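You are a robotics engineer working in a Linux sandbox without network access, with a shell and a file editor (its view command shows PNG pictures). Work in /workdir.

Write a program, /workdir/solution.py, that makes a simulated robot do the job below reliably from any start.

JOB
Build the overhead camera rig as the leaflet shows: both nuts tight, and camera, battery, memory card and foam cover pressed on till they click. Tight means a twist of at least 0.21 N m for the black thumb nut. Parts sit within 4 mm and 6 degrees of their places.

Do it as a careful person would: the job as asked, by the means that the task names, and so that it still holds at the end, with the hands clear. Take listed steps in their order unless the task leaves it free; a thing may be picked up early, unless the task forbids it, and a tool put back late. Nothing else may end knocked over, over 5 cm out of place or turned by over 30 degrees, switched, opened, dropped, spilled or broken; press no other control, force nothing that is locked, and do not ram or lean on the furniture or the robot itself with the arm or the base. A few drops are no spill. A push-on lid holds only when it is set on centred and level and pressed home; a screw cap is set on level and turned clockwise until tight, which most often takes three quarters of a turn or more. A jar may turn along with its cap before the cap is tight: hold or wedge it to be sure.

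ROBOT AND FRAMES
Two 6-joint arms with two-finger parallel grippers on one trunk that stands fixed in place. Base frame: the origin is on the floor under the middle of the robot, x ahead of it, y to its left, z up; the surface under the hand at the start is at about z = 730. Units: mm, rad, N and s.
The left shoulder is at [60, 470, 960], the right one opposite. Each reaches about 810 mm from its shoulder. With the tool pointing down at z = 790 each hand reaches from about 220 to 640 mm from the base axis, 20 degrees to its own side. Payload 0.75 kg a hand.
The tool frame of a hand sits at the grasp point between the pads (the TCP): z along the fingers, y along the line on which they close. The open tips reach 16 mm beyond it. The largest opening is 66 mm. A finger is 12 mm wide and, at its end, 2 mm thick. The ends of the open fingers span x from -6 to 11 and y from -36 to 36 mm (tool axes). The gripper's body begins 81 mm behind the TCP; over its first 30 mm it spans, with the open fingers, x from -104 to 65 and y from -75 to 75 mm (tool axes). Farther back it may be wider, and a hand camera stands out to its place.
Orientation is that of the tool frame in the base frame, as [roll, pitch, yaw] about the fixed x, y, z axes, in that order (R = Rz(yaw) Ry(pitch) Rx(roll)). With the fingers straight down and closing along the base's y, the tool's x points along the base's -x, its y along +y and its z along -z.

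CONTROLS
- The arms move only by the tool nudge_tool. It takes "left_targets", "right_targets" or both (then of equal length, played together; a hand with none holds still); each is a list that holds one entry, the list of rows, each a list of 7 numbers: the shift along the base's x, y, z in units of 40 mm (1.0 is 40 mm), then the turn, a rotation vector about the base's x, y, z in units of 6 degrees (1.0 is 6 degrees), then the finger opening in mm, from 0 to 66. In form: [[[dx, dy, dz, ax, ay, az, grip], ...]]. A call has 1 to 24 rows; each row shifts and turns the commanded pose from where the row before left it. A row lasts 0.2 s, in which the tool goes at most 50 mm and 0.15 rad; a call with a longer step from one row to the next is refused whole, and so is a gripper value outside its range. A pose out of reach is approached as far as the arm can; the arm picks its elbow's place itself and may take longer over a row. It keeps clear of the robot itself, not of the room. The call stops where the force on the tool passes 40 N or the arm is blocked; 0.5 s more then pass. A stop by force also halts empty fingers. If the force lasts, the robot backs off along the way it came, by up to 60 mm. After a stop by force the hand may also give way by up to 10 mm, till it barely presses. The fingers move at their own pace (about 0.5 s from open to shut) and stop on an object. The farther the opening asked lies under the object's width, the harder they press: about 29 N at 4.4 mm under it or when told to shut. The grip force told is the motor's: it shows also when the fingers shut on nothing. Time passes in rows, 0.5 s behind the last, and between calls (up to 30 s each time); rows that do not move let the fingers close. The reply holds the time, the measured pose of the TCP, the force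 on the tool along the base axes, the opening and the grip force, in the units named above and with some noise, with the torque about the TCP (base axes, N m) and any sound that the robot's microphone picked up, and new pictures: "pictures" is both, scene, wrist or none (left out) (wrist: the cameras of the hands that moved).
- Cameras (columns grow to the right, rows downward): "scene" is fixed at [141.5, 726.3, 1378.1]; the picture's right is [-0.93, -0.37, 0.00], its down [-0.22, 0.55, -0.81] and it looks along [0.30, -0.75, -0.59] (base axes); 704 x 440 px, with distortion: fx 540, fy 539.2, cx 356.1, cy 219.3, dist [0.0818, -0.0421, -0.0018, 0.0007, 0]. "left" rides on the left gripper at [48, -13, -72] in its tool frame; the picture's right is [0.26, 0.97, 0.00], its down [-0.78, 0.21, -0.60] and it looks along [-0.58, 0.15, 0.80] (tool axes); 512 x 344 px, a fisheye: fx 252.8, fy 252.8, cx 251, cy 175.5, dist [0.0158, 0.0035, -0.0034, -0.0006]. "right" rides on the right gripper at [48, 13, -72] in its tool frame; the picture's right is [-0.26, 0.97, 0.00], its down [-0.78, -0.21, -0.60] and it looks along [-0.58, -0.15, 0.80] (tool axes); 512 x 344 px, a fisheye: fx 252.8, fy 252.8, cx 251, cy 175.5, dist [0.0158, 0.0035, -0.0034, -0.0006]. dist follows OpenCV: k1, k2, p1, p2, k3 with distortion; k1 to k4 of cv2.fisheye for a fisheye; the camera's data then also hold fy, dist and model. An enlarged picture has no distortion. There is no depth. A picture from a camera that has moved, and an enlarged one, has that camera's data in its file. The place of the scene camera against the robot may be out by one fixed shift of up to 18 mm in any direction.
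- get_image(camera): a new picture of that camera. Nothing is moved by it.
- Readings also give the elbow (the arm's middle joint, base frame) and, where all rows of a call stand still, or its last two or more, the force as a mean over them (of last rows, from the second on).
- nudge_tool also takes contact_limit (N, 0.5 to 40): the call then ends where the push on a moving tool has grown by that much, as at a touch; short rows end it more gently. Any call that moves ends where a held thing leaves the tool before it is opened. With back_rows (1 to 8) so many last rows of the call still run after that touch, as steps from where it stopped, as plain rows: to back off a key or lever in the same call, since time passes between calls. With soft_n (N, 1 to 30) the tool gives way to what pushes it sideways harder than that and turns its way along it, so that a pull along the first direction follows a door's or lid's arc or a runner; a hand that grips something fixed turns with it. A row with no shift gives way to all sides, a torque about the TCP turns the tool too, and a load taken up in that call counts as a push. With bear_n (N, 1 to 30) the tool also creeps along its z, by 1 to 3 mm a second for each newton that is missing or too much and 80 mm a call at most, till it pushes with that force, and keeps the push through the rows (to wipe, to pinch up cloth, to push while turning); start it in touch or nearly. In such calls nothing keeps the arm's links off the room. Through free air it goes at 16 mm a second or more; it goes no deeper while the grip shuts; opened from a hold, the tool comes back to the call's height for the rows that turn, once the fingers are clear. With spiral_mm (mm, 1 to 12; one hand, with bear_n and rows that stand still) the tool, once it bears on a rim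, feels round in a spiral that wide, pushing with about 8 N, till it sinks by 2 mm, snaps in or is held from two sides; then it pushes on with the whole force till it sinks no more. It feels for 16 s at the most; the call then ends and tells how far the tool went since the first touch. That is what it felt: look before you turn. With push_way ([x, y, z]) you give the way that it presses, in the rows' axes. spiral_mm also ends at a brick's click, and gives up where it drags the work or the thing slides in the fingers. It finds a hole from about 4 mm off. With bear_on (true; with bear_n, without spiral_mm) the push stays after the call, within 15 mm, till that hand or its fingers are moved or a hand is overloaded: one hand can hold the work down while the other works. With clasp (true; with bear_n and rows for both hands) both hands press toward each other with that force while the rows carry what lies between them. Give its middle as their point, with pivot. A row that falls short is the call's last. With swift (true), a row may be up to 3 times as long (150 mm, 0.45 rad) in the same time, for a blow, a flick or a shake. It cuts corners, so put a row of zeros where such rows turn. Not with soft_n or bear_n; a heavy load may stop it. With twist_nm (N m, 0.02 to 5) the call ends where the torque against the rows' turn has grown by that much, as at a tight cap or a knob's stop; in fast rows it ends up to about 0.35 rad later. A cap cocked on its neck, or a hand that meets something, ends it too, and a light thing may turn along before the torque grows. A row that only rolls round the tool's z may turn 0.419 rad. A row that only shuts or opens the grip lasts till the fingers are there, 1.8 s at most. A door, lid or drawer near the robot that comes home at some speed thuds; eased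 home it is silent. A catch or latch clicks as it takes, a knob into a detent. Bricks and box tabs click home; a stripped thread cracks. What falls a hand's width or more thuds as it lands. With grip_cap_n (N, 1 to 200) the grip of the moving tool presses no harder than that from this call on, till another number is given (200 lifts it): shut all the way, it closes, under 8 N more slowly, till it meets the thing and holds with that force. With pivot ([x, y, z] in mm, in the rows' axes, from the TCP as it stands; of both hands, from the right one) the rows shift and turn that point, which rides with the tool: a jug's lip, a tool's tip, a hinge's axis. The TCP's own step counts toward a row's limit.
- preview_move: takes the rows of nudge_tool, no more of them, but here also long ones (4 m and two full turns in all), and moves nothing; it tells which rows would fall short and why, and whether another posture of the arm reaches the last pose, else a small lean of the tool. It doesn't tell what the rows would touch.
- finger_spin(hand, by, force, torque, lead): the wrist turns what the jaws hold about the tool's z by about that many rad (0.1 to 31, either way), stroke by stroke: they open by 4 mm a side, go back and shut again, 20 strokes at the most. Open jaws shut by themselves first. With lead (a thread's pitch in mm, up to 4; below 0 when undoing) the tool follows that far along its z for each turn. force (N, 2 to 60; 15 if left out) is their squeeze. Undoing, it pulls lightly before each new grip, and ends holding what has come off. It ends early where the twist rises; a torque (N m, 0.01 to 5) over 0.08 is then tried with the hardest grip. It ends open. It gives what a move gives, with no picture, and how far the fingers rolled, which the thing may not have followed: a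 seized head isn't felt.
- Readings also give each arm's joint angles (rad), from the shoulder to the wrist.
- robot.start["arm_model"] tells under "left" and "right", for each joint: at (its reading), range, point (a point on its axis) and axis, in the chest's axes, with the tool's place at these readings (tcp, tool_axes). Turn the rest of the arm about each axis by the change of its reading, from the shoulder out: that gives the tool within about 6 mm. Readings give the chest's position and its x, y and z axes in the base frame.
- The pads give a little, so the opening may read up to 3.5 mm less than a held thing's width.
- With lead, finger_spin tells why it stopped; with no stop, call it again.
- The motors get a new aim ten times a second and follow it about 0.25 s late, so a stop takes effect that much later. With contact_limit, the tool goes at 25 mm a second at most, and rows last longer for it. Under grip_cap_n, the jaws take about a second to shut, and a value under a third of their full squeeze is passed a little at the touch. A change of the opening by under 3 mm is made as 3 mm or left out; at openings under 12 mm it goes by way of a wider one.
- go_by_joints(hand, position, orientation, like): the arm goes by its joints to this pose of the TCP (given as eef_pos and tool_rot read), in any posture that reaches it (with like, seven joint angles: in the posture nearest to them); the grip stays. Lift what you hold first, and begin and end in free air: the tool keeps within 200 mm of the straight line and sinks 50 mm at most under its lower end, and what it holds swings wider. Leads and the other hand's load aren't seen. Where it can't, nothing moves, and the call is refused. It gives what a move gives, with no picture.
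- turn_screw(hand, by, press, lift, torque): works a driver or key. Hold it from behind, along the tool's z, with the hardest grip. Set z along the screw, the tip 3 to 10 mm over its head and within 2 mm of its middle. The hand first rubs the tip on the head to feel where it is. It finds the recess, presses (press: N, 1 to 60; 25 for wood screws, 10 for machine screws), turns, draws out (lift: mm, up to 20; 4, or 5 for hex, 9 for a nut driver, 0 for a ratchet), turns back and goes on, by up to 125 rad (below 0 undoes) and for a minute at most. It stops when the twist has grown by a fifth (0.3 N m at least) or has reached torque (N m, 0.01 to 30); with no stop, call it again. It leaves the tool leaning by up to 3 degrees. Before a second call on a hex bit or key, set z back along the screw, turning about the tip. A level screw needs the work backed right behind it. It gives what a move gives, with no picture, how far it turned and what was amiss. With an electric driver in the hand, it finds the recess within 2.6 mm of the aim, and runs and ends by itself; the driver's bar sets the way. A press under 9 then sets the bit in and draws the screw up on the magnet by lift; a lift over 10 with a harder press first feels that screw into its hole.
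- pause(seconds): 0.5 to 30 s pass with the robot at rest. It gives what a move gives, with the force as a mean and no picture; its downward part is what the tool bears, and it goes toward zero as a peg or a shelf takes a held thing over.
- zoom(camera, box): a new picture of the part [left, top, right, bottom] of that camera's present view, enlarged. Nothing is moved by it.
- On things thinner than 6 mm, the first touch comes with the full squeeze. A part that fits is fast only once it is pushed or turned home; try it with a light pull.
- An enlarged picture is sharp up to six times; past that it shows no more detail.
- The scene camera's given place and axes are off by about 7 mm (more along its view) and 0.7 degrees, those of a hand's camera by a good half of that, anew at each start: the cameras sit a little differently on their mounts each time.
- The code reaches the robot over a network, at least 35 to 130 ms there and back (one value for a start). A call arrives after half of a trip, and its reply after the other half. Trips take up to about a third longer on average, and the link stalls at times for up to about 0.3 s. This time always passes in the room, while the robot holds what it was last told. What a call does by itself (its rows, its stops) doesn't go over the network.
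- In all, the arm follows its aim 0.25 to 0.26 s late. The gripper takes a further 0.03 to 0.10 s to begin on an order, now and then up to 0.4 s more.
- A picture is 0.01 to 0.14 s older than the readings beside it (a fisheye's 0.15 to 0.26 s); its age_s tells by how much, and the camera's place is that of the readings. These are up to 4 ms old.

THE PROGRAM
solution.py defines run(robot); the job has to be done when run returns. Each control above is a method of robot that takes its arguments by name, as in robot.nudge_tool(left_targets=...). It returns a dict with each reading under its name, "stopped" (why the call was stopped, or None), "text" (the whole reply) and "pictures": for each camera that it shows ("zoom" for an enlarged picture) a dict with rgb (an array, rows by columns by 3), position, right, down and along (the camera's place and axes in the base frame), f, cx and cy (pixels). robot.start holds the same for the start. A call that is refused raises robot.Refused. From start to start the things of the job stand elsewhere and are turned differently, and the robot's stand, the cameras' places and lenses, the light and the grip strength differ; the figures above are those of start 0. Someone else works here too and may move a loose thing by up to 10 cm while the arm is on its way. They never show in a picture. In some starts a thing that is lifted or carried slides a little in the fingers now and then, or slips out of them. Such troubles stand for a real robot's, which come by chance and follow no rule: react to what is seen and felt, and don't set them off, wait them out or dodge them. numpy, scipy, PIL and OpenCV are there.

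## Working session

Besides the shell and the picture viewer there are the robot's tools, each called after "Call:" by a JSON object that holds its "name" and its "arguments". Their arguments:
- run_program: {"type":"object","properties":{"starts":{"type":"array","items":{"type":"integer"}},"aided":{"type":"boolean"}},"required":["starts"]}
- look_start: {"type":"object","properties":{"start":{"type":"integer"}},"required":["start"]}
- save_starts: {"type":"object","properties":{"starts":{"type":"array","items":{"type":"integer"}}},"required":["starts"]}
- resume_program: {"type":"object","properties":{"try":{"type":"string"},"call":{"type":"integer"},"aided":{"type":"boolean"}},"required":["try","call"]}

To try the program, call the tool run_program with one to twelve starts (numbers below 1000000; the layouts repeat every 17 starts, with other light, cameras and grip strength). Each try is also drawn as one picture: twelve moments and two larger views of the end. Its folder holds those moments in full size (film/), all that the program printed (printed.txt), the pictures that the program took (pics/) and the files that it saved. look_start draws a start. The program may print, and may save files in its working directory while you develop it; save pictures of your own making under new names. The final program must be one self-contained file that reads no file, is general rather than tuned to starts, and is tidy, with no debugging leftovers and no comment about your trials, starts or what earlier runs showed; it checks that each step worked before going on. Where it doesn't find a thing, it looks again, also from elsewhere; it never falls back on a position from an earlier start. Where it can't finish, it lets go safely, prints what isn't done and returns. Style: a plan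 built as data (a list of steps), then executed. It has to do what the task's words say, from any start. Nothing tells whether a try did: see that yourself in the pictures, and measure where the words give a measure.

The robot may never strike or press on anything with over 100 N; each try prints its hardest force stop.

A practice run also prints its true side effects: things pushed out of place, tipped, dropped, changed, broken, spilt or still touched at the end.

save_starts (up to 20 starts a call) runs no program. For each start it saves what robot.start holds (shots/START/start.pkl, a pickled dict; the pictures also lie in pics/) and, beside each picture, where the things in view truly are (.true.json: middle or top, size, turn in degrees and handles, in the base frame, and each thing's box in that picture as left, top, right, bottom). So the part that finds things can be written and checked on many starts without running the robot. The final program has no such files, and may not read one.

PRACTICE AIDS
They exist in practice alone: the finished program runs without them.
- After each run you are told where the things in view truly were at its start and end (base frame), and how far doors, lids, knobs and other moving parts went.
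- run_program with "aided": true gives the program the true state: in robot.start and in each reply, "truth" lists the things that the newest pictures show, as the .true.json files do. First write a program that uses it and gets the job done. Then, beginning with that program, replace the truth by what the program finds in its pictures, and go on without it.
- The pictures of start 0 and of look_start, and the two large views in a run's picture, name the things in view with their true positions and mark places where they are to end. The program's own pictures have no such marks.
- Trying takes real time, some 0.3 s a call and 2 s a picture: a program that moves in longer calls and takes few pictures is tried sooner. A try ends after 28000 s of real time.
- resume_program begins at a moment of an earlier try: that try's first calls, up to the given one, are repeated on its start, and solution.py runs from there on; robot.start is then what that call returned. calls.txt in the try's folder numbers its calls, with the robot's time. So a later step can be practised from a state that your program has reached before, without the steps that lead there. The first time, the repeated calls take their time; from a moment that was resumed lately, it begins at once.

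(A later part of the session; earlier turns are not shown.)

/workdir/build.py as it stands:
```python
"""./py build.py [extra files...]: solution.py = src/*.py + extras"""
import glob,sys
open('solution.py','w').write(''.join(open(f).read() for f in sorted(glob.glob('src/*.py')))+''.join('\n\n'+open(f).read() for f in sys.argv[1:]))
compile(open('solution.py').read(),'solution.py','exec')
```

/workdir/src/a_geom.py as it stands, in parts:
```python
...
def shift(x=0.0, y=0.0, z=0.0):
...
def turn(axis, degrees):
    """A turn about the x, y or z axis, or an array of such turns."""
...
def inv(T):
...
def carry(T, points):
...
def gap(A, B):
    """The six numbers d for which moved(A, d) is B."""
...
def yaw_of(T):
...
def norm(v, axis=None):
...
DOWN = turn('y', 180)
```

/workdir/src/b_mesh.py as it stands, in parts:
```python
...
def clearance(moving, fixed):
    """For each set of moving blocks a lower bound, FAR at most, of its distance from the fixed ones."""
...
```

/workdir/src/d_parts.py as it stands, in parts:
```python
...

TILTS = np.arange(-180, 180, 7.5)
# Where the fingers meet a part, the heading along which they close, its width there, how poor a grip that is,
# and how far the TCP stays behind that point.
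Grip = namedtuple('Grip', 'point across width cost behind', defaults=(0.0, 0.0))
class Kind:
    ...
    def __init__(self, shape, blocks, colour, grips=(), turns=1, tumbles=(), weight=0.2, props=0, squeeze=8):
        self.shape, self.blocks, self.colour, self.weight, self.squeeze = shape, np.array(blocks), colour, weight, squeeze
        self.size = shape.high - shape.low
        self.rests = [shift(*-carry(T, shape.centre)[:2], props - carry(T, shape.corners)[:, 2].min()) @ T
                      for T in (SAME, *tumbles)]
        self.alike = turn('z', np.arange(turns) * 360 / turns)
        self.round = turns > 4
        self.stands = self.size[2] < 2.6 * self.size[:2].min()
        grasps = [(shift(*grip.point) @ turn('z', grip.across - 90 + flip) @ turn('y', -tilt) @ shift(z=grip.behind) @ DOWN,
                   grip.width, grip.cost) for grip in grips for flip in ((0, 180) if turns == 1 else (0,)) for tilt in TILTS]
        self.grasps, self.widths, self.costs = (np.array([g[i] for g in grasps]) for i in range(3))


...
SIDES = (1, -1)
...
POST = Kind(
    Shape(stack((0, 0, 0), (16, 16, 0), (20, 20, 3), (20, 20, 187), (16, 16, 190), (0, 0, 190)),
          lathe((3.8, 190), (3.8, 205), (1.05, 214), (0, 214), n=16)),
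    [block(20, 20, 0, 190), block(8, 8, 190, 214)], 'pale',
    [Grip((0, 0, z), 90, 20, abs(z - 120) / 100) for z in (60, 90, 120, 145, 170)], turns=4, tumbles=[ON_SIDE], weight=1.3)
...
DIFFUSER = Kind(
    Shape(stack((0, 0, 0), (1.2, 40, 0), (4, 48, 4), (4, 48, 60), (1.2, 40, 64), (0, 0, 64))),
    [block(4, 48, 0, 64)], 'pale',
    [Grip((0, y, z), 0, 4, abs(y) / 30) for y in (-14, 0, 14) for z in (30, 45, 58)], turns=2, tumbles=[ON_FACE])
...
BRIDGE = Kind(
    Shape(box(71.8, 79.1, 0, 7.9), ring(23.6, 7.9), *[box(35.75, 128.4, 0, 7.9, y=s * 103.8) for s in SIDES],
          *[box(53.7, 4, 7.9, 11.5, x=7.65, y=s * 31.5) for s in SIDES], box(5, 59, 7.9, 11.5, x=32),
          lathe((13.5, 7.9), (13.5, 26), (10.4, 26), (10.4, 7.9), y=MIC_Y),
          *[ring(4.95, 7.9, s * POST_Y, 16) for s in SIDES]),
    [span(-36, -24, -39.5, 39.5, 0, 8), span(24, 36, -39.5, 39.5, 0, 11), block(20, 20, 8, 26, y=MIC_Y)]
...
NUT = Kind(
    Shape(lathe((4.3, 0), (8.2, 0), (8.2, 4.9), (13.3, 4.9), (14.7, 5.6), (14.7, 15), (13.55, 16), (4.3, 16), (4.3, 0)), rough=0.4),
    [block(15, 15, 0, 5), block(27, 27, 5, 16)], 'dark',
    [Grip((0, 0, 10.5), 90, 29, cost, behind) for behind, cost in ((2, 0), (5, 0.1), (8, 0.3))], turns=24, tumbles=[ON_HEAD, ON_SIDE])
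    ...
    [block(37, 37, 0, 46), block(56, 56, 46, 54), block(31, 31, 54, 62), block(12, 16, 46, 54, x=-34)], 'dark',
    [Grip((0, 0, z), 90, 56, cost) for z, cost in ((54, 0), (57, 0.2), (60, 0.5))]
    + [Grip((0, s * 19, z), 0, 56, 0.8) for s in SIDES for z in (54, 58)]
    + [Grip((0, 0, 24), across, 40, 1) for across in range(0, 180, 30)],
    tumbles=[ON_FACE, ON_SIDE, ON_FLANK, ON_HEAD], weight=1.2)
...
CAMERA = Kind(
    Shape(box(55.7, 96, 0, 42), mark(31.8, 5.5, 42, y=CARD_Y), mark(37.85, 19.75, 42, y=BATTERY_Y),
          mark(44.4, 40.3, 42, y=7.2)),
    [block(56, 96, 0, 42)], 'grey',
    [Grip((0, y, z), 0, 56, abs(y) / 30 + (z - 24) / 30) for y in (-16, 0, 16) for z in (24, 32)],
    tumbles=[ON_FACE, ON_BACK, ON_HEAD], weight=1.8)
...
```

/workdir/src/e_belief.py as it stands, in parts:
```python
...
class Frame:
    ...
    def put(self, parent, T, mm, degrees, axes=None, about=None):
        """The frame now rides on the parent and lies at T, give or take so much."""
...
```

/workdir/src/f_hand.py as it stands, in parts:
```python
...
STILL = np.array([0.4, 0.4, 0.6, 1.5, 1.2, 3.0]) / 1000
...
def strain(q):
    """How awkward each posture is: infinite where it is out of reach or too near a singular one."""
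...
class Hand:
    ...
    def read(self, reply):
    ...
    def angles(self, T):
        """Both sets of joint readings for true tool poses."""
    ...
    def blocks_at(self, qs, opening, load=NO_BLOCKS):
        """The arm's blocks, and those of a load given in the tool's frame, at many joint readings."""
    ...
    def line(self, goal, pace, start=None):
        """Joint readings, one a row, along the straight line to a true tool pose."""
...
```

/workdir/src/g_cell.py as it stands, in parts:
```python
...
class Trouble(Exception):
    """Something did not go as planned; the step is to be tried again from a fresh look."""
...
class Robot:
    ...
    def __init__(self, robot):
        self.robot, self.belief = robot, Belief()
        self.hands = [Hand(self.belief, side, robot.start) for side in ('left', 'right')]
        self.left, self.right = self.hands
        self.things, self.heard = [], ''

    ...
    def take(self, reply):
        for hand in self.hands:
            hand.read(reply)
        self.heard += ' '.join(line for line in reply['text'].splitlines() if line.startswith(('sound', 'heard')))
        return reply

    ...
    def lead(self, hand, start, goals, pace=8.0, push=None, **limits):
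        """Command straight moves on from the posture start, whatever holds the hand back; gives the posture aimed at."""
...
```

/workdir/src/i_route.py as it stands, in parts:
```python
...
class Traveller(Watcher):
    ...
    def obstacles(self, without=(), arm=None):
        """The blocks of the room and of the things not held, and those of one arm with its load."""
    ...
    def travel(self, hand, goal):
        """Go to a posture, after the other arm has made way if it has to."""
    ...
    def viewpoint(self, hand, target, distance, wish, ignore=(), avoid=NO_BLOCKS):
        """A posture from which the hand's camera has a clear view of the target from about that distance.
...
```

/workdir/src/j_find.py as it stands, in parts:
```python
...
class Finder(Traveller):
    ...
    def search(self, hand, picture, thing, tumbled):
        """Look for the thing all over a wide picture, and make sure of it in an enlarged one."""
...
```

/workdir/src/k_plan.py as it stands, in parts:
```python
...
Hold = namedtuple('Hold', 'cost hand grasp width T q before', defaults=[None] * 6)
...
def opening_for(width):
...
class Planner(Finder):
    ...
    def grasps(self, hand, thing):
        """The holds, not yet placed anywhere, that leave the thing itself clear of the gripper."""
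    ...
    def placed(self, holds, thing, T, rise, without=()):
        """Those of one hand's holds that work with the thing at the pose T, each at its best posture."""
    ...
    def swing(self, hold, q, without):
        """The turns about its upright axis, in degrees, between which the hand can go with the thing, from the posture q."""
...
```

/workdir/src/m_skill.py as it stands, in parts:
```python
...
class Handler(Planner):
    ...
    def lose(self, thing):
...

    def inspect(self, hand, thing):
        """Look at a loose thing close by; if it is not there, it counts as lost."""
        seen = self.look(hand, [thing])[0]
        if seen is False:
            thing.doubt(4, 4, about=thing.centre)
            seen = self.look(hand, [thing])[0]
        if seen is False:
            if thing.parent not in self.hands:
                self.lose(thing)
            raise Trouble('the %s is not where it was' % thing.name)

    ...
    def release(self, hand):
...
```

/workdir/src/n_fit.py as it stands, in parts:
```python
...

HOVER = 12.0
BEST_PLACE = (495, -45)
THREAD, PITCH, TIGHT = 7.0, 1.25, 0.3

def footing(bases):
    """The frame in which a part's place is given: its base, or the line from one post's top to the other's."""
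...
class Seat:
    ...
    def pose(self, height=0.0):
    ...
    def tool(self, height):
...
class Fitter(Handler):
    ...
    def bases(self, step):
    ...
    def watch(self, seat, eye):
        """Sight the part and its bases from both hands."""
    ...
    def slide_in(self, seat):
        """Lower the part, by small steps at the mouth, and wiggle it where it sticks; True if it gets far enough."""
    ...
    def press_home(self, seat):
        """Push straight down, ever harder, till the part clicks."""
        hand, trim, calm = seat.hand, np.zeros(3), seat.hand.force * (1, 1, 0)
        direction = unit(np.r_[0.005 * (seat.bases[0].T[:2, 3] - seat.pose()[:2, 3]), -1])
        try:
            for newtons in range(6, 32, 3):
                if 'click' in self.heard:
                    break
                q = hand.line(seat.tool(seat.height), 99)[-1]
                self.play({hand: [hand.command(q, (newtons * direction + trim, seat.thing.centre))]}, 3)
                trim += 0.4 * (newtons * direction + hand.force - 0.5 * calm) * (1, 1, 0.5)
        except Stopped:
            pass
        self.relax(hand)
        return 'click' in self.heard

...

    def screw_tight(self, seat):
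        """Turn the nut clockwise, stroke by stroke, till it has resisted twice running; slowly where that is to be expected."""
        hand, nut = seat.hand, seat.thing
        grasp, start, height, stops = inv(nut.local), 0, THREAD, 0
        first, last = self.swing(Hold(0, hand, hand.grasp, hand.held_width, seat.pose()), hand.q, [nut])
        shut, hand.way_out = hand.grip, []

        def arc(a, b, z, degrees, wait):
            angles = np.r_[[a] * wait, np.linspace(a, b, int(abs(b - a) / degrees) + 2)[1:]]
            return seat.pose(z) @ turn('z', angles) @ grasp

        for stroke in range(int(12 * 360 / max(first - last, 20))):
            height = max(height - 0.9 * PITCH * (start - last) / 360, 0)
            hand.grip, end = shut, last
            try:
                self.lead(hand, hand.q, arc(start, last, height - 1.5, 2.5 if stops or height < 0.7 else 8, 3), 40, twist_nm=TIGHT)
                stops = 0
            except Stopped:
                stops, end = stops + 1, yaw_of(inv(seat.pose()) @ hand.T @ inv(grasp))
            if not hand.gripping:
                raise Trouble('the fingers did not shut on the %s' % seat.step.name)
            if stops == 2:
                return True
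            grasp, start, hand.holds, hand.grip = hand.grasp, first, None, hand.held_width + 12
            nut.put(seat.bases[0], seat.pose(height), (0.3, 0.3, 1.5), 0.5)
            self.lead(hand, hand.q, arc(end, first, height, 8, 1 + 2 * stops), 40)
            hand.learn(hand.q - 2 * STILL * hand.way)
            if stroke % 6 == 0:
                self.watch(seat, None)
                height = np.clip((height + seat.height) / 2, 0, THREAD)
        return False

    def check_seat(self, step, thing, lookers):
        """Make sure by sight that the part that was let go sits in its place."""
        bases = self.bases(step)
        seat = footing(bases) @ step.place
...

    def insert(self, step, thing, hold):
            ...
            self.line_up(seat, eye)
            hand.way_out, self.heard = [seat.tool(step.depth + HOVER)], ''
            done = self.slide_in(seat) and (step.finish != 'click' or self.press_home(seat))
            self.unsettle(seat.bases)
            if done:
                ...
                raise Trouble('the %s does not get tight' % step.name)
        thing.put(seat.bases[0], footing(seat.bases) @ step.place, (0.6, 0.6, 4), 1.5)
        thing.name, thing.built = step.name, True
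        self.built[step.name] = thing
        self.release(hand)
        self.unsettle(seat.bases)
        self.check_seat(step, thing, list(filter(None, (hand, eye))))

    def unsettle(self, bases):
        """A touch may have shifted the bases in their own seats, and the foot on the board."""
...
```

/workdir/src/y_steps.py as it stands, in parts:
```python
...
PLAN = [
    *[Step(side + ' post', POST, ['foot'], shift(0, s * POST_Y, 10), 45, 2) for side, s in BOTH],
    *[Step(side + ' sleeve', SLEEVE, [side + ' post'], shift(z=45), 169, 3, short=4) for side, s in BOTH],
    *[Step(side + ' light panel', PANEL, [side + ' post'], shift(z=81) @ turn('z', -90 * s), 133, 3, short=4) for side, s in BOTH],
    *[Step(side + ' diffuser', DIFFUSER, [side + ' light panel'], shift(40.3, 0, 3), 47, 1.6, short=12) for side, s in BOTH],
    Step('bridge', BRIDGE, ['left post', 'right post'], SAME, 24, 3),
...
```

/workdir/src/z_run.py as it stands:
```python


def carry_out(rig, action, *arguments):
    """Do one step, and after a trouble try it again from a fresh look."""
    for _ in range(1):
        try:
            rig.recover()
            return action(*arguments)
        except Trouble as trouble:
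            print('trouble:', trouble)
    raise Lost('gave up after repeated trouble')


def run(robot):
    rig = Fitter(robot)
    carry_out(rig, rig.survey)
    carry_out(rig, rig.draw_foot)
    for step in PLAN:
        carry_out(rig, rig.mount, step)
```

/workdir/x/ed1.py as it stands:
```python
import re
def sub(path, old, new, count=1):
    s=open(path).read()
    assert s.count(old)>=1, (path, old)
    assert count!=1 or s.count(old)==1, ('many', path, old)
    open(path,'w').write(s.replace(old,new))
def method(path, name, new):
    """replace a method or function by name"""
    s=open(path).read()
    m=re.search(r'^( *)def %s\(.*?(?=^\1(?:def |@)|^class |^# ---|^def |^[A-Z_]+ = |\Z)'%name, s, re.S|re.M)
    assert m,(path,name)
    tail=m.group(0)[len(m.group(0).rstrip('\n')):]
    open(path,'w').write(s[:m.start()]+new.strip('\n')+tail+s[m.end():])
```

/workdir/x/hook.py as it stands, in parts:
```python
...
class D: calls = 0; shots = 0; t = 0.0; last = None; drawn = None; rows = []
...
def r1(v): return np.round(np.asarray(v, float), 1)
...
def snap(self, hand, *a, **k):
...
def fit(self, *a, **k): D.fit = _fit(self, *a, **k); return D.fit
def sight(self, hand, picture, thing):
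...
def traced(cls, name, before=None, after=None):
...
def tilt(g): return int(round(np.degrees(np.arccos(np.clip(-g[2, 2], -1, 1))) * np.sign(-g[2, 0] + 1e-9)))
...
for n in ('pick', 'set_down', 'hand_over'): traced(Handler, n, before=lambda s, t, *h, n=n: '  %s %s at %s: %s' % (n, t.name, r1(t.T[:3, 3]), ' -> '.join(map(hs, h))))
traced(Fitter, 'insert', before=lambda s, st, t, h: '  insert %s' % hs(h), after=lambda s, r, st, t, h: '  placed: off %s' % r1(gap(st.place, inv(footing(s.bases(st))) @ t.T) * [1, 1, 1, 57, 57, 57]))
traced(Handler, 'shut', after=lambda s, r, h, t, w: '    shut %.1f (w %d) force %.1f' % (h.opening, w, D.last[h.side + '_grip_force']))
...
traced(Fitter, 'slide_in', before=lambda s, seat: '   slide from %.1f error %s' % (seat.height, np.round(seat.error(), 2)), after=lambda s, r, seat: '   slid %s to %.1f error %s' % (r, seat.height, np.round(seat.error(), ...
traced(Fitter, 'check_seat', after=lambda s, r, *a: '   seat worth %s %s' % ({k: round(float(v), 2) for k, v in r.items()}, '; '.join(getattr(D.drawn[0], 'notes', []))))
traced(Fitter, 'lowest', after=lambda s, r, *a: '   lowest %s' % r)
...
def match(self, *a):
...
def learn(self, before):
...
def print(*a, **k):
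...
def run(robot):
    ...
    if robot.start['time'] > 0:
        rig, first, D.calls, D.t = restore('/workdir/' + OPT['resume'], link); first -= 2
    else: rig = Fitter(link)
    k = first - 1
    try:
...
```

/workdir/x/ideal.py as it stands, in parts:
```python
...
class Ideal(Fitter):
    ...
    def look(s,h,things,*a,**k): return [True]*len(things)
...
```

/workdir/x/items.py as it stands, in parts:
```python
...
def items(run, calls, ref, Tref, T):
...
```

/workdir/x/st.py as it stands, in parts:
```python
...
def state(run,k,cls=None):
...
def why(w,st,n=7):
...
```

View /workdir/v/m1.png

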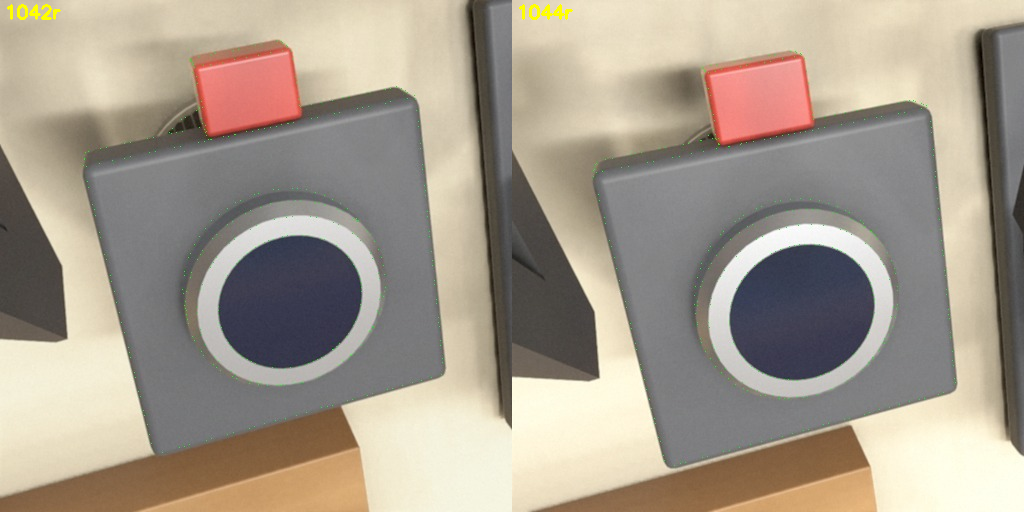

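```bash
cd /workdir && cat > x/ed2.py <<'EOF'
exec(open('x/ed1.py').read())
sub('src/d_parts.py', """        grasps = [(shift(*grip.point) @ turn('z', grip.across - 90 + flip) @ turn('y', -tilt) @ shift(z=grip.behind) @ DOWN,
                   grip.width, grip.cost) for grip in grips for flip in ((0, 180) if turns == 1 else (0,)) for tilt in TILTS]
""", """        grasps = [(shift(*grip.point) @ turn('z', grip.across - 90 + flip) @ turn('y', -tilt) @ DOWN
                   @ shift(*-grip.behind * TOWARD_TIP), grip.width, grip.cost)
                  for grip in grips for flip in ((0, 180) if turns == 1 else (0,)) for tilt in TILTS]
""")
sub('src/d_parts.py', "TILTS = np.arange(-180, 180, 7.5)\n", "TILTS = np.arange(-180, 180, 7.5)\nTOWARD_TIP = np.array([0.23, 0, 1])\n")
sub('src/d_parts.py', """    [Grip((0, 0, z), 90, 56, cost) for z, cost in ((54, 0), (57, 0.2), (60, 0.5))]
    + [Grip((0, s * 19, z), 0, 56, 0.8) for s in SIDES for z in (54, 58)]
""", """    [Grip((0, 0, 50.3), 90, 55, cost, behind) for behind, cost in ((12, 0), (15, 0.3))]
    + [Grip((0, s * 17, 50.3), 0, 55, 1.2, 13) for s in SIDES]
""")
EOF
./py x/ed2.py; cat > x/n1.py <<'EOF'
exec(open('x/st.py').read())
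w=state(36,12); st=PLAN[10]; t=[t for t in w.things if t.kind is NUT and not t.built][0]
seat=footing(w.bases(st))@st.place
for hand in w.hands:
    g=w.grasps(hand,t)
    L=w.placed(g,t,seat,28)
    for h in L:
        a=np.arange(-180,180,6); out=''
        for br in (0,1):
            qs=hand.angles(seat@turn('z',a)@h.grasp)[:,br]
            b,f=hand.blocks_at(qs,opening_for(h.width)),w.obstacles([t])
            s,c1,c2=strain(qs),clearance(b[:,:8],f),clearance(b[:,8:],f)
            out+=' '+''.join('.' if not x<4 else 'f' if y<1 else 'b' if z<10 else '#' for x,y,z in zip(s,c1,c2))
        if '#' in out: print(hand.side[0],'%4d %4.1f'%(tilt(h.grasp),norm(h.grasp[:3,3]-(0,0,10.5))),out)
EOF
./py x/n1.py | awk 'NR%1==0' | cut -c1-140 | head -70
```

```text
r -105  2.1  fffff..ffffff####fff...............................fffffffff fff.....fffff##.........................................ffff
r  -97  2.1  fffff..ffffff####ffff.............................ffffffffff fff.....fffff####.....................................ffffff
r  -90  2.1  fffff.ffffffff###ffff.............................ffffffffff ffff...fffffff###f...................................fffffff
r  -82  2.1  fffff.fffffff####fffff...........................fffffffffff ffff...ffffff####ff..................................fffffff
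r  -75  2.1  fffff.fffffff####fffff...........................fffffffffff fffff.fffffff####ff.................................ffffffff
r  -68  2.1  fffff.fffffff#####ffff...........................fffffffffff fffff.fffffff#####ff...............................fffffffff
r  -60  2.1  ffff...ffffff#####fffff.........................ffffffffffff fffff.fffffff#####ff...............................fffffffff
r  -52  2.1  ffff...ffffff####ffffff.........................ffffffffffff fffff..ffffff####fff...............................fffffffff
r  -45  2.1  fffff.fffffff####fffffff.......................bffffffffffff fffff.fffffff####ffff.............................ffffffffff
r  -37  2.1  fffff.fffffff####fffffff.......................#ffffffffffff ffff..fffffff####ffff.............................ffffffffff
r  -30  2.1  fffff.fffffff####ffffffff.....................##ffffffffffff ffff...ffffff####fffff...........................fffffffffff
r  -23  2.1  fffff..ffffff####ffffffffff.................####ffffffffffff ff......fffff####fffff...........................fffffffffff
r  -15  2.1  ffff...ffffff#####ffffffffffffff.......fffff#####fffffffffff ..........fff#####ffffff........................#ffffffffff.
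r   -8  2.1  ffff...ffffff#####ffffffffffffffffffffffffff#####fffffffffff ............................................................
r    0  2.1  ffff...ffffff#####fffffffffffffffffffffffff######fffffffffff ............................................................
r    8  2.1  ffff...fffff######fffffffffffffffffffffffff######fffffffffff ............................................................
r   15  2.1  fff.....fffff#####fffffffffffffffffffffffff######fffffffffff .................#fffffffffff...........fff######fffff......
r   23  2.1  ..............####fffffffffffffffffffffffff#####fffffffff... ...................fffffffffffff......fffff#####ffff........
r   30  2.1  ................##fffffffffffffffffffffffff#####fffffff..... ...................fffffffffffffff...ffffff#####ffff........
r   38  2.1  .................#fffffffffffffffffffffffff#####ffffff...... ....................ffffffffffffff..fffffff#####fff.........
r   45  2.1  .................#fffffffffffffffffffffffff#####ffffff...... ....................fffffffffffffff.fffffff#####fff.........
r   53  2.1  ..................ffffffffffffffff...ffffff####ffffff....... .....................ffffffffffffff..ffffff####fff..........
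r   60  2.1  ..................ffffffffffffffff...ffffff#####fffff....... .....................ffffffffffffff.fffffff#####ff..........
r   68  2.1  ...................ffffffffffffffff.fffffff#####ffff........ .....................ffffffffffffffffffffff#####ff..........
r   75  2.1  ...................ffffffffffffffff.fffffff####fffff........ ......................fffffffffffffffffffff####ff...........
r   83  2.1  ...................fffffffffffffff...ffffff####fffff........ .......................ffffffffffffffffffff####ff...........
r   90  2.1  ....................ffffffffffffff...fffffff###ffff......... .......................fffffffffffffffffffff###f............
r   98  2.1  ....................fffffffffffff.....fffff####ffff......... ........................fffffffffffffffffff####.............
r  105  2.1  .....................ffffffffffff.....ffffff###fff.......... ..........................ffffffffffffffffff#...............
r  112  2.1  ......................fffffffffff.....ffffff###ff........... .............................fffffffffffff..................
r  120  2.1  .......................fffffffff......ffffff###f............ ............................................................
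r -105  5.1  fffff..ffffff#####ff...............................fffffffff fff.....fffff##.........................................ffff
r  -97  5.1  fffff..ffffff#####fff.............................ffffffffff fff.....fffff####.....................................ffffff
r  -90  5.1  fffff.fffffff#####fff.............................ffffffffff ffff...ffffff#####...................................fffffff
r  -82  5.1  fffff.fffffff#####ffff...........................fffffffffff ffff...ffffff#####f..................................fffffff
r  -75  5.1  fffff.fffffff#####ffff...........................fffffffffff fffff.fffffff#####f.................................ffffffff
r  -68  5.1  fffff.fffffff#####ffff...........................fffffffffff fffff.fffffff#####ff................................ffffffff
r  -60  5.1  ffff...ffffff#####fffff.........................ffffffffffff fffff.fffffff#####ff...............................fffffffff
r  -52  5.1  ffff...ffffff#####fffff.........................ffffffffffff fffff..ffffff#####ff...............................fffffffff
r  -45  5.1  fffff.fffffff#####fffff.........................ffffffffffff fffff.fffffff#####fff.............................ffffffffff
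r  -37  5.1  fffff.fffffff#####ffffff.......................#ffffffffffff ffff..fffffff#####fff.............................ffffffffff
r  -30  5.1  fffff.fffffff#####fffffff.....................##ffffffffffff ffff...ffffff#####ffff............................ffffffffff
r  -23  5.1  fffff..ffffff#####fffffffff.................####ffffffffffff ff......fffff#####ffff...........................fffffffffff
r  -15  5.1  ffff...ffffff#####fffffffffffff.........ffff####ffffffffffff ..........fff#####fffff.........................fffffffffff.
r   -8  5.1  ffff...ffffff#####ffffffffffffffffffffffffff#####fffffffffff ............................................................
r    0  5.1  ffff...ffffff#####fffffffffffffffffffffffff######fffffffffff ............................................................
r    8  5.1  ffff...fffff######fffffffffffffffffffffffff######fffffffffff ............................................................
r   15  5.1  ff.......ffff#####fffffffffffffffffffffffff######fffffffffff ..................fffffffffff...........fff######ffff.......
r   23  5.1  ..............####fffffffffffffffffffffffff#####fffffffff... ...................fffffffffffff......fffff#####ffff........
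r   30  5.1  ................##fffffffffffffffffffffffff#####fffffff..... ....................ffffffffffffff...ffffff#####ffff........
r   38  5.1  .................#fffffffffffffffffffffffff#####ffffff...... ....................ffffffffffffff..fffffff#####fff.........
r   45  5.1  ..................fffffffffffffffffffffffff#####ffffff...... ....................fffffffffffffff.fffffff#####fff.........
r   53  5.1  ..................ffffffffffffffff...ffffff#####fffff....... .....................ffffffffffffff.fffffff#####ff..........
r   60  5.1  ..................ffffffffffffffff...ffffff#####fffff....... .....................ffffffffffffff.fffffff#####ff..........
r   68  5.1  ...................ffffffffffffffff.fffffff#####ffff........ ......................fffffffffffffffffffff#####ff..........
r   75  5.1  ...................ffffffffffffffff.fffffff#####ffff........ ......................fffffffffffffffffffff#####f...........
r   83  5.1  ...................fffffffffffffff...ffffff#####ffff........ .......................ffffffffffffffffffff#####f...........
r   90  5.1  ....................ffffffffffffff...ffffff#####fff......... .......................ffffffffffffffffffff#####............
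r   98  5.1  ....................fffffffffffff.....fffff#####fff......... ........................fffffffffffffffffff####.............
r  105  5.1  .....................ffffffffffff.....fffff####fff.......... ..........................fffffffffffffffff##...............
r  112  5.1  ......................fffffffffff.....fffff####ff........... .............................fffffffffffff..................
r  120  5.1  .......................fffffffff......fffff####f............ ............................................................
r -105  8.2  fffff..ffffff#####ff...............................fffffffff fff.....fffff##.........................................ffff
r  -97  8.2  fffff..ffffff#####fff.............................ffffffffff fff.....fffff####.....................................ffffff
r  -90  8.2  fffff.fffffff#####fff.............................ffffffffff ffff...ffffff#####...................................fffffff
r  -82  8.2  fffff.fffffff#####ffff...........................fffffffffff ffff...ffffff#####...................................fffffff
r  -75  8.2  fffff.fffffff#####ffff...........................fffffffffff fffff.fffffff#####f.................................ffffffff
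r  -68  8.2  fffff.ffffffff#####fff...........................fffffffffff fffff.ffffffff#####f................................ffffffff
r  -60  8.2  ffff...fffffff#####ffff..........................fffffffffff fffff.ffffffff#####f...............................fffffffff
r  -52  8.2  ffff...fffffff#####ffff.........................ffffffffffff fffff..fffffff#####f...............................fffffffff
```

```bash
cd /workdir && cat > x/n2.py <<'EOF'
import re,sys
for run in ('035','036'):
    out=[]
    L=open('runs/%s_start3/log.txt'%run).read().splitlines()
    for i,l in enumerate(L):
        m=re.search(r'#(\d+) +lead(\d+) z (\S+) err \[(.*?)\] F \[(.*?)\] M \[(.*?)\]',l)
        if m:
            e=list(map(float,m[4].split())); M=list(map(float,m[6].split()))
            if e[5]>0.45 or M[2]>0.05: out.append('%d:%.1f/%d'%(int(m[1])%1000,e[5],100*M[2]))
        if 'torque grew' in l: out.append('STOP'+re.search(r'row (\d+)',l)[1])
    print(run,len(out),' '.join(out[:12]),'...',' '.join(out[-42:]))
EOF
python3 x/n2.py
```

```text
035 38 498:-0.2/9 502:0.1/13 512:-0.1/6 516:-0.2/11 520:0.2/6 526:0.3/7 530:0.5/6 534:0.4/10 540:-0.1/8 544:0.2/10 548:0.2/8 554:0.2/13 ... 498:-0.2/9 502:0.1/13 512:-0.1/6 516:-0.2/11 520:0.2/6 526:0.3/7 530:0.5/6 534:0.4/10 540:-0.1/8 544:0.2/10 548:0.2/8 554:0.2/13 562:-0.1/9 568:-0.0/9 572:-0.0/14 576:-0.0/7 582:-0.7/9 586:-0.5/8 590:-0.1/7 596:-0.2/7 600:-0.3/9 604:0.1/8 610:0.1/9 614:0.4/11 618:0.1/7 624:0.2/6 632:0.2/11 638:0.4/9 642:0.0/7 646:0.3/6 652:0.4/8 656:0.5/5 660:-0.0/9 666:0.1/9 670:0.2/10 674:0.0/11 680:0.4/13 STOP14
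036 133 709:-0.1/6 711:0.3/8 713:0.2/6 716:0.5/5 718:0.4/7 720:0.1/8 726:0.3/8 729:0.2/6 731:0.1/7 733:0.1/10 735:0.1/7 737:0.4/9 ... 941:0.1/11 943:0.4/9 945:0.5/11 947:0.2/10 950:0.2/7 952:0.4/11 954:0.5/8 956:0.3/13 958:0.1/9 960:0.1/9 963:-0.1/7 965:0.4/8 967:0.2/10 971:0.4/11 973:-0.1/19 976:0.9/15 978:1.8/48 980:2.3/47 STOP11 985:2.1/54 987:2.1/51 990:1.9/52 992:1.7/52 994:1.8/47 996:1.8/45 998:1.8/43 0:1.7/42 3:1.6/49 5:1.4/41 7:1.5/46 9:1.9/44 11:1.9/42 13:1.8/42 16:1.4/46 18:1.4/43 20:1.4/42 22:1.5/40 STOP6 27:1.6/40 30:1.5/30 STOP6 STOP3
```

```bash
cd /workdir && grep -h "seat worth" runs/0*/log.txt | cut -c1-170; grep -h "STEP" runs/029_start3/log.txt runs/031_start3/log.txt runs/035_start3/log.txt | cut -c1-80; ls runs | tr '\n' ' '; cat shots/3/pics/*scene*.true.json | head -c 1800
```

```text
 531.0 #468    seat worth {0: 0.78, 5: 0.68, 10: 0.65, 15: 0.15, 21: 0.31, 28: 0.31} bridge 0.74 (1.8,0.1); left post 0.82 (0.8,0.4)
 915.4 #688    seat worth {0: 0.78, 5: 0.67, 10: 0.59, 15: 0.48, 21: 0.43, 28: 0.44} left nut 0.78 (1.0,0.6)
1521.8 #1039    seat worth {0: 0.77, 5: 0.66, 10: 0.49, 15: 0.39, 21: 0.39, 28: 0.35} right nut 0.77 (1.6,0.7)
   0.0 #0 STEP 0 survey cpu 1
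  53.6 #39 STEP 1 foot cpu 13
  53.6 #39 STEP 2 left post cpu 13
 101.1 #87 STEP 3 right post cpu 15
 177.3 #162 STEP 4 left sleeve cpu 20
 244.6 #217 STEP 5 right sleeve cpu 23
 306.8 #269 STEP 6 left light panel cpu 25
 344.7 #303 STEP 7 right light panel cpu 26
 410.5 #358 STEP 8 left diffuser cpu 28
 449.0 #390 STEP 9 right diffuser cpu 29
 498.1 #433 STEP 10 bridge cpu 32
 498.1 #433 STEP 10 bridge cpu 1
 531.0 #468 STEP 11 left nut cpu 0
002_start1 003_start0 004_start0 005_start0 006_start0 007_start0 008_start3 008_start5 009_start3 009_start4 009_start6 009_start9 010_start0 010_start3 011_start8 012_start3 013_start3 014_start0 014_start11 014_start13 014_start15 014_start16 014_start2 014_start4 014_start6 015_start2 016_start0 016_start11 016_start13 016_start15 016_start16 016_start4 016_start6 017_start4 018_start4 019_start4 020_start4 021_start4 022_start4 023_start4 024_start0 025_start0 026_start0 027_start0 028_start3 029_start3 030_start3 031_start3 032_start3 033_start3 034_start3 035_start3 036_start3 {"time_s": 0.0, "things": [{"name": "rig foot", "centre": [518.0, -70.0, 769.0], "size": [344.0, 124.0, 55.0], "yaw": -90.0, "tilt": 0, "foot_top_z": [742.0, 797.0], "box": [239, 162, 368, 294]}, {"name": "rig post", "centre": [588.0, 260.0, 854.0], "size": [20.0, 20.0, 214.0], "yaw": -90.0, "tilt": 0, "foot_top_z": [747.0, 961.0], "box": [142, 230, 189, 342]}, {"name": "spacer sleeve", "centre": [284.0, -42.0, 760.0], "size": [30.0, 30.0, 36.0], "yaw": 157.0, "tilt": 0, "foot_top_z": [742.0, 778.0], "box": [414, 242, 439, 271]}, {"name": "light panel", "centre": [482.0, 164.0, 767.0], "size": [62.0, 58.0, 50.0], "yaw": 142.0, "tilt": 0, "foot_top_z": [742.0, 792.0], "box": [255, 280, 301, 338]}, {"name": "diffuser", "centre": [363.0, 281.0, 778.0], "size":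 [4.0, 48.0, 64.0], "yaw": -90.0, "tilt": 1, "foot_top_z": [746.0, 810.0], "box": [297, 364, 334, 396]}, {"name": "rig post", "centre": [588.0, 180.0, 854.0], "size": [20.0, 20.0, 214.0], "yaw": -90.0, "tilt": 0, "foot_top_z": [747.0, 961.0], "box": [179, 197, 218, 304]}, {"name": "spacer sleeve", "centre": [290.0, -98.0, 760.0], "size": [30.0, 30.0, 36.0], "yaw": 158.0, "tilt": 0, "foot_top_z": [742.0, 778.0], "box": [418, 223, 442, 247]}, {"name": "light panel", "centre": [487.0, 282.0, 767.0], "size": [62.0, 58.0, 50.0], "yaw": -76.0, "tilt": 0, "foot_top_z": [742.0, 792.0], "box": [209, 334, 261, 396]}, {"name": "diffuser", "centre": [363.0, 231.0, 778.0], "size": [4.0, 48.0, 64.0], "yaw": -90.0, "tilt": 1, "foot_top_z": [746.0, 810.0], "box": [313, 336, 346, 366]}, {"name": "camera bridge", "centre": [368.0, -70.0, 769.0], "size": [336.0, 72.0, 26.0], "yaw": -90.0, "tilt": 0, "foot_top_z": [756.0, 782.0], "box": [346, 188, 416, 303]}, {"name": "camera lens", "centre": [482.0, -305.0, 773.0], "size": [56.0, 68.0, 
```

```bash
cd /workdir && cat > x/ed2.py <<'EOF'
exec(open('x/ed1.py').read())
F='src/n_fit.py'
sub('src/g_cell.py', """        self.heard += ' '.join(line for line in reply['text'].splitlines() if line.startswith(('sound', 'heard')))
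""", """        self.clicked |= 'click' in reply['text']
""")
sub('src/g_cell.py', "self.things, self.heard = [], ''", "self.things, self.clicked = [], False")
sub(F, "THREAD, PITCH, TIGHT = 7.0, 1.25, 0.3", "THREAD, PITCH, TIGHT = 7.0, 1.25, 0.27")
sub(F, "if 'click' in self.heard:", "if self.clicked:")
sub(F, "return 'click' in self.heard", "return self.clicked")
sub(F, "hand.way_out, self.heard = [seat.tool(step.depth + HOVER)], ''", "hand.way_out, self.clicked = [seat.tool(step.depth + HOVER)], False")
method(F, 'screw_tight', '''
    def screw_tight(self, seat):
        """Turn the nut clockwise, stroke by stroke, till it is seen to be down and has resisted three times running."""
        hand, nut = seat.hand, seat.thing
        grasp, start, height, resisted = inv(nut.local), 0, THREAD, 0
        first, last = self.swing(Hold(0, hand, hand.grasp, hand.held_width, seat.pose()), hand.q, [nut])
        shut, hand.way_out = hand.grip, []

        def arc(a, b, z, degrees, wait):
            angles = np.r_[[a] * wait, np.linspace(a, b, int(abs(b - a) / degrees) + 2)[1:]]
            return seat.pose(z) @ turn('z', angles) @ grasp

        for stroke in range(int(12 * 360 / max(first - last, 20))):
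            height = max(height - 0.9 * PITCH * (start - last) / 360, 0)
            hand.grip, end, stopped = shut, last, False
            try:
                self.lead(hand, hand.q, arc(start, last, height - 1.5, 4 if resisted else 8, 3), 40, twist_nm=TIGHT + 0.03)
            except Stopped:
                end, stopped = yaw_of(inv(seat.pose()) @ hand.T @ inv(grasp)), True
            if not hand.gripping:
                raise Trouble('the fingers did not shut on the %s' % seat.step.name)
            resisted = resisted + 1 if stopped or hand.moment[2] > TIGHT else 0
            grasp, start, hand.holds, hand.grip = hand.grasp, first, None, hand.held_width + 12
            nut.put(seat.bases[0], seat.pose(height), (0.3, 0.3, 1.5), 0.5)
            self.lead(hand, hand.q, arc(end, first, height, 8, 3 if resisted else 1), 40)
            hand.learn(hand.q - 2 * STILL * hand.way)
            if stroke % 6 == 0 or resisted > 2:
                self.watch(seat, None)
                if resisted > 2 and seat.height < 3:
                    return True
                height = np.clip((height + seat.height) / 2, 0, THREAD)
        return False
''')
method(F, 'check_seat', '''
    def seen_height(self, thing, base, place, lookers):
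        """How high above its place on the base the thing is seen; None if it does not show there."""
        pictures = [(hand, self.snap(hand, carry(place, thing.kind.shape.corners), 20)) for hand in lookers]
        worth = {}
        for height in (0, 8, 16, 24):
            thing.put(base, shift(z=height) @ place, (0.8, 0.8, 2.5), thing.kind.rock)
            fits = filter(None, (self.match(hand, picture, thing) for hand, picture in pictures))
            worth[height] = np.mean([fit.score for fit in fits] or [0]) - 0.1 * (height > 0)
        thing.put(base, shift(z=max(worth, key=worth.get)) @ place, (0.8, 0.8, 2.5), thing.kind.rock)
        seen = []
        for hand, picture in pictures:
            self.sight(hand, picture, base)
            seen.append(self.sight(hand, picture, thing))
        return (inv(base.T) @ thing.T)[2, 3] - (inv(base.T) @ place)[2, 3] if any(seen) else None

    def check_seat(self, step, thing, place, lookers):
        """Make sure by sight that the part that was let go sits in its place, and note it as built."""
        base = self.bases(step)[0]
        height = self.seen_height(thing, base, base.T @ place, lookers)
        for hand in self.hands:
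            if (height is None or height > SEATED) and step.finish == 'rest' and self.face(hand, thing):
                height = self.seen_height(thing, base, base.T @ place, [hand])
        if step.finish == 'rest' and height is None:
            self.lose(thing)
            raise Trouble('the %s does not show in its place' % step.name)
        if step.finish == 'rest' and height > SEATED:
            thing.lift = max(step.depth - height, 0) + HOVER
            raise Trouble('the %s sticks %.0f mm above its place' % (step.name, height))
        thing.put(base, base.T @ place, (0.8, 0.8, 0.4), thing.kind.rock)
        thing.name, thing.built, self.built[step.name] = step.name, True, thing
''')
sub(F, "HOVER = 12.0\n", "HOVER, SEATED = 12.0, 4.5\n")
sub(F, """            done = self.slide_in(seat) and (step.finish != 'click' or self.press_home(seat))
""", """            done = self.slide_in(seat) and (self.press_home(seat) if step.finish == 'click' else self.look(hand, [thing]) != [False])
""")
sub(F, """        thing.put(seat.bases[0], footing(seat.bases) @ step.place, (0.6, 0.6, 4), 1.5)
        thing.name, thing.built = step.name, True
        self.built[step.name] = thing
        self.release(hand)
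        self.unsettle(seat.bases)
        self.check_seat(step, thing, list(filter(None, (hand, eye))))
""", """        thing.put(seat.bases[0], footing(seat.bases) @ step.place, (0.6, 0.6, 4), 1.5)
        place = thing.local
        self.release(hand)
        self.unsettle(seat.bases)
        self.check_seat(step, thing, place, list(filter(None, (hand, eye))))
""")
sub('src/d_parts.py', "        self.round = turns > 4\n", "        self.round = turns > 4\n        self.rock = np.minimum(60 / np.roll(np.maximum(self.size, np.roll(self.size, 1)), 1), 1.5)\n")
sub('src/m_skill.py', "    def inspect(self, hand, thing):", '''    def face(self, hand, thing):
        """Bring the hand's camera to see the thing from the side; False if there is no place to do so."""
        q = self.viewpoint(hand, thing.centre, 130 + thing.kind.size.max(), lambda cameras: 3 * np.abs(cameras[:, 2, 2] + 0.45),
                           (thing, thing.parent))
        if q is not None:
            self.travel(hand, q)
        return q is not None

    def inspect(self, hand, thing):''')
sub('src/z_run.py','range(1)','range(3)')
H='x/hook.py'
sub(H, """traced(Fitter, 'check_seat', after=lambda s, r, *a: '   seat worth %s %s' % ({k: round(float(v), 2) for k, v in r.items()}, '; '.join(getattr(D.drawn[0], 'notes', []))))""",
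"""traced(Fitter, 'seen_height', after=lambda s, r, t, b, p, l: '   seen height %s off %s %s' % (r and r1(r), r1(gap(p, t.T) * [1, 1, 1, 57, 57, 57]), '; '.join(getattr(D.drawn[0], 'notes', []))))""")
sub(H, "first -= 2\n", "first -= 2\n        if 'fix' in globals(): fix(rig)\n")
sub(H, ", after=lambda s, r, st, t, h: '  placed: off %s' % r1(gap(st.place, inv(footing(s.bases(st))) @ t.T) * [1, 1, 1, 57, 57, 57]))", ")")
EOF
./py x/ed2.py; cat > x/fix.py <<'EOF'
def fix(rig):
    rig.clicked = False
    for st in PLAN:
        t = rig.built.get(st.name)
        if t is not None and st.kind in (BRIDGE, DIFFUSER):
            t.put(rig.bases(st)[0], footing(rig.bases(st)) @ st.place, (0.8, 0.8, 0.4), t.kind.rock)
EOF
cat > x/n3.py <<'EOF'
exec(open('x/st.py').read()); exec(open('x/fix.py').read())
print(BRIDGE.rock, POST.rock, DIFFUSER.rock, CAMERA.rock)
w=state(36,13); fix(w)
type(w).check_seat=lambda s,st,t,p,l: (setattr(t,'built',True), s.built.__setitem__(st.name,t))
for st in PLAN[11:]:
    why(w,st,5); w.notes=[]; carry_out(w,w.mount,st); print('==>',w.notes)
EOF
./py x/n3.py | cut -c1-200
```

```text
[0.18 0.84 0.18] [0.28 0.28 1.5 ] [0.94 0.94 1.25] [0.62 1.08 0.62]
lens at [ 484.21 -306.    741.51] 0 seat [515.92 -70.92 911.43] near [('right sleeve', array([37., 83.])), ('microphone', array([106.,  -6.]))]
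  left firsts  (0)
  left lasts   (0)
  right firsts 0,59,90/60/0.1 0,57,90/68/0.2 0,60,90/53/0.2 0,55,-90/-52/0.3 0,57,-90/-45/0.4 (44)
  right lasts  0,62,-90/-30/1.1 0,60,-90/-37/1.1 0,65,90/30/1.2 0,58,-90/-45/1.2 0,64,90/38/1.2 (26)
==> ['r-45', 'c0.9']
camera at [ 475.03 -452.63  741.77] -159 seat [515.92 -70.92 958.43] near [('foam cover', array([-109.,    6.]))]
  left firsts  (0)
  left lasts  16,24,0/60/3.2 0,32,0/68/3.3 (2)
  right firsts 0,24,180/-45/0.2 0,24,180/-37/0.2 0,24,180/-30/0.2 0,24,0/-37/0.2 0,24,180/-23/0.3 (188)
  right lasts  0,24,0/-37/0.3 0,24,180/45/0.5 0,32,180/45/0.5 0,24,0/-30/0.5 0,32,0/-37/0.5 (49)
==> ['r-37', 'c0.3']
memory card at [ 584.07 -362.14  747.84] -1 seat [516.21 -34.93 982.43] near [('tray', array([ 0., -0.])), ('microphone', array([ 0., 50.])), ('battery', array([ -0., -50.]))]
  left firsts  (0)
  left lasts  0,34,90/-75/1.2 0,38,90/83/1.3 0,38,90/-75/1.3 0,38,90/-82/1.4 0,38,90/75/1.4 (14)
  right firsts 0,34,90/0/0.7 0,34,90/60/0.7 0,34,90/-8/0.8 0,34,90/8/0.8 0,38,90/60/0.8 (43)
  right lasts  0,34,90/-68/0.6 0,34,90/-60/0.7 0,30,90/-68/0.7 0,34,90/-75/0.7 0,38,90/-68/0.7 (25)
==> ['r-52', 'c0.4']
battery at [ 583.77 -412.48  749.71] 0 seat [515.7  -99.12 978.43] near [('tray', array([ 0., 50.])), ('microphone', array([  0., 100.]))]
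  left firsts  (0)
  left lasts   (0)
  right firsts 0,37,90/0/0.4 0,37,90/8/0.4 0,32,90/0/0.5 0,37,90/60/0.5 0,37,90/-8/0.5 (41)
  right lasts  0,37,90/-68/0.6 0,37,90/-60/0.7 0,41,90/-68/0.7 0,41,90/-60/0.8 0,41,90/-75/0.8 (22)
==> ['r68', 'c0.7']
microphone at [ 584.19 -312.34  746.41] 0 seat [ 515.16 -165.92  951.13] near [('tray', array([ -0., -50.]))]
  left firsts  (0)
  left lasts   (0)
  right firsts 0,60,90/68/0.1 0,60,90/15/0.2 0,60,90/-15/0.2 0,60,90/23/0.2 0,60,90/-23/0.2 (39)
  right lasts  0,60,90/23/0.1 0,60,90/30/0.1 0,60,90/-30/0.1 0,60,90/90/0.1 0,60,90/38/0.1 (62)
==> ['r23', 'c0.1']
foam cover at [ 365.81 -446.24  741.32] 0 seat [ 515.16 -165.92  999.13] near []
  left firsts  (0)
  left lasts   (0)
  right firsts 0,24,90/-45/0.3 0,24,90/-37/0.3 0,19,90/-45/0.4 0,24,90/-30/0.4 0,24,90/-23/0.4 (28)
  right lasts  0,19,90/-30/0.1 0,19,90/-37/0.1 0,19,90/98/0.1 0,19,90/38/0.1 0,19,90/30/0.1 (62)
==> ['r-37', 'c0.1']
```

```bash
cd /workdir && echo '{"until": 19, "resume": "runs/036_start3/state/13.pkl"}' > opt.json && ./py build.py x/hook.py x/fix.py
```

```text
(no output)
```

Call:
{"name": "resume_program", "arguments": {"try": "036_start3", "call": 1039}}

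```text
start 3: the program ran to its end; ended at 1632 s after 102 calls; force stops 0; side effects: og camera is still touched; picture: runs/037_start3/film.png
truly, at the start (base frame, mm): rig foot middle [518.0, -70.0, 769.0], turned -90.0 degrees; rig post middle [588.0, 260.0, 854.0], turned -90.0 degrees; spacer sleeve middle [284.0, -42.0, 760.0], turned 157.0 degrees; light panel middle [482.0, 164.0, 767.0], turned 142.0 degrees; diffuser middle [363.0, 281.0, 778.0], turned -90.0 degrees; rig post middle [588.0, 180.0, 854.0], turned -90.0 degrees; spacer sleeve middle [290.0, -98.0, 760.0], turned 158.0 degrees; light panel middle [487.0, 282.0, 767.0], turned -76.0 degrees; diffuser middle [363.0, 231.0, 778.0], turned -90.0 degrees; camera bridge middle [368.0, -70.0, 769.0], turned -90.0 degrees; camera lens middle [482.0, -305.0, 773.0], turned -90.0 degrees; microphone middle [588.0, -310.0, 784.0], turned -90.0 degrees; black thumb nut middle [297.0, -174.0, 750.0], turned 136.0 degrees; black thumb nut middle [296.0, -320.0, 750.0], turned 163.0 degrees; film camera middle [480.0, -451.0, 763.0], turned 111.0 degrees; camera battery middle [588.0, -410.0, 771.0], turned -90.0 degrees
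truly, at the end (base frame, mm): rig foot middle [518.0, -70.0, 769.0], turned -90.0 degrees; rig post middle [519.0, 80.0, 859.0], turned -91.0 degrees; spacer sleeve middle [518.0, 80.0, 815.0], turned 180.0 degrees; light panel middle [518.0, -204.0, 858.0], turned 89.0 degrees; diffuser middle [518.0, 39.0, 869.0], turned -91.0 degrees; rig post middle [518.0, -220.0, 859.0], turned 179.0 degrees; light panel middle [518.0, 64.0, 858.0], turned -91.0 degrees; diffuser middle [519.0, -178.0, 869.0], turned -92.0 degrees; camera bridge middle [519.0, -70.0, 955.0], turned -90.0 degrees; camera lens middle [514.0, -69.0, 954.0], turned -91.0 degrees; microphone middle [588.0, -310.0, 784.0], turned -90.0 degrees; black thumb nut middle [519.0, 80.0, 958.0], turned 115.0 degrees; black thumb nut middle [519.0, -220.0, 958.0], turned 9.0 degrees; film camera middle [524.0, -70.0, 999.0], turned -91.0 degrees; camera battery middle [588.0, -410.0, 771.0], turned -90.0 degrees; memory card middle [588.0, -360.0, 767.0], turned -90.0 degrees
trouble: the lens is not as it was thought to be
trouble: the lens is not as it was thought to be
trouble: the lens is not as it was thought to be
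^^^^^^^^^^^^^^^^^^^^^^^^^^^^^^^^^^^^^^^^^^^^^^^^^^^^^^^^
  File "solution.py", line 2116, in carry_out
    raise Lost('gave up after repeated trouble')
<run_path>.Lost: gave up after repeated trouble
```

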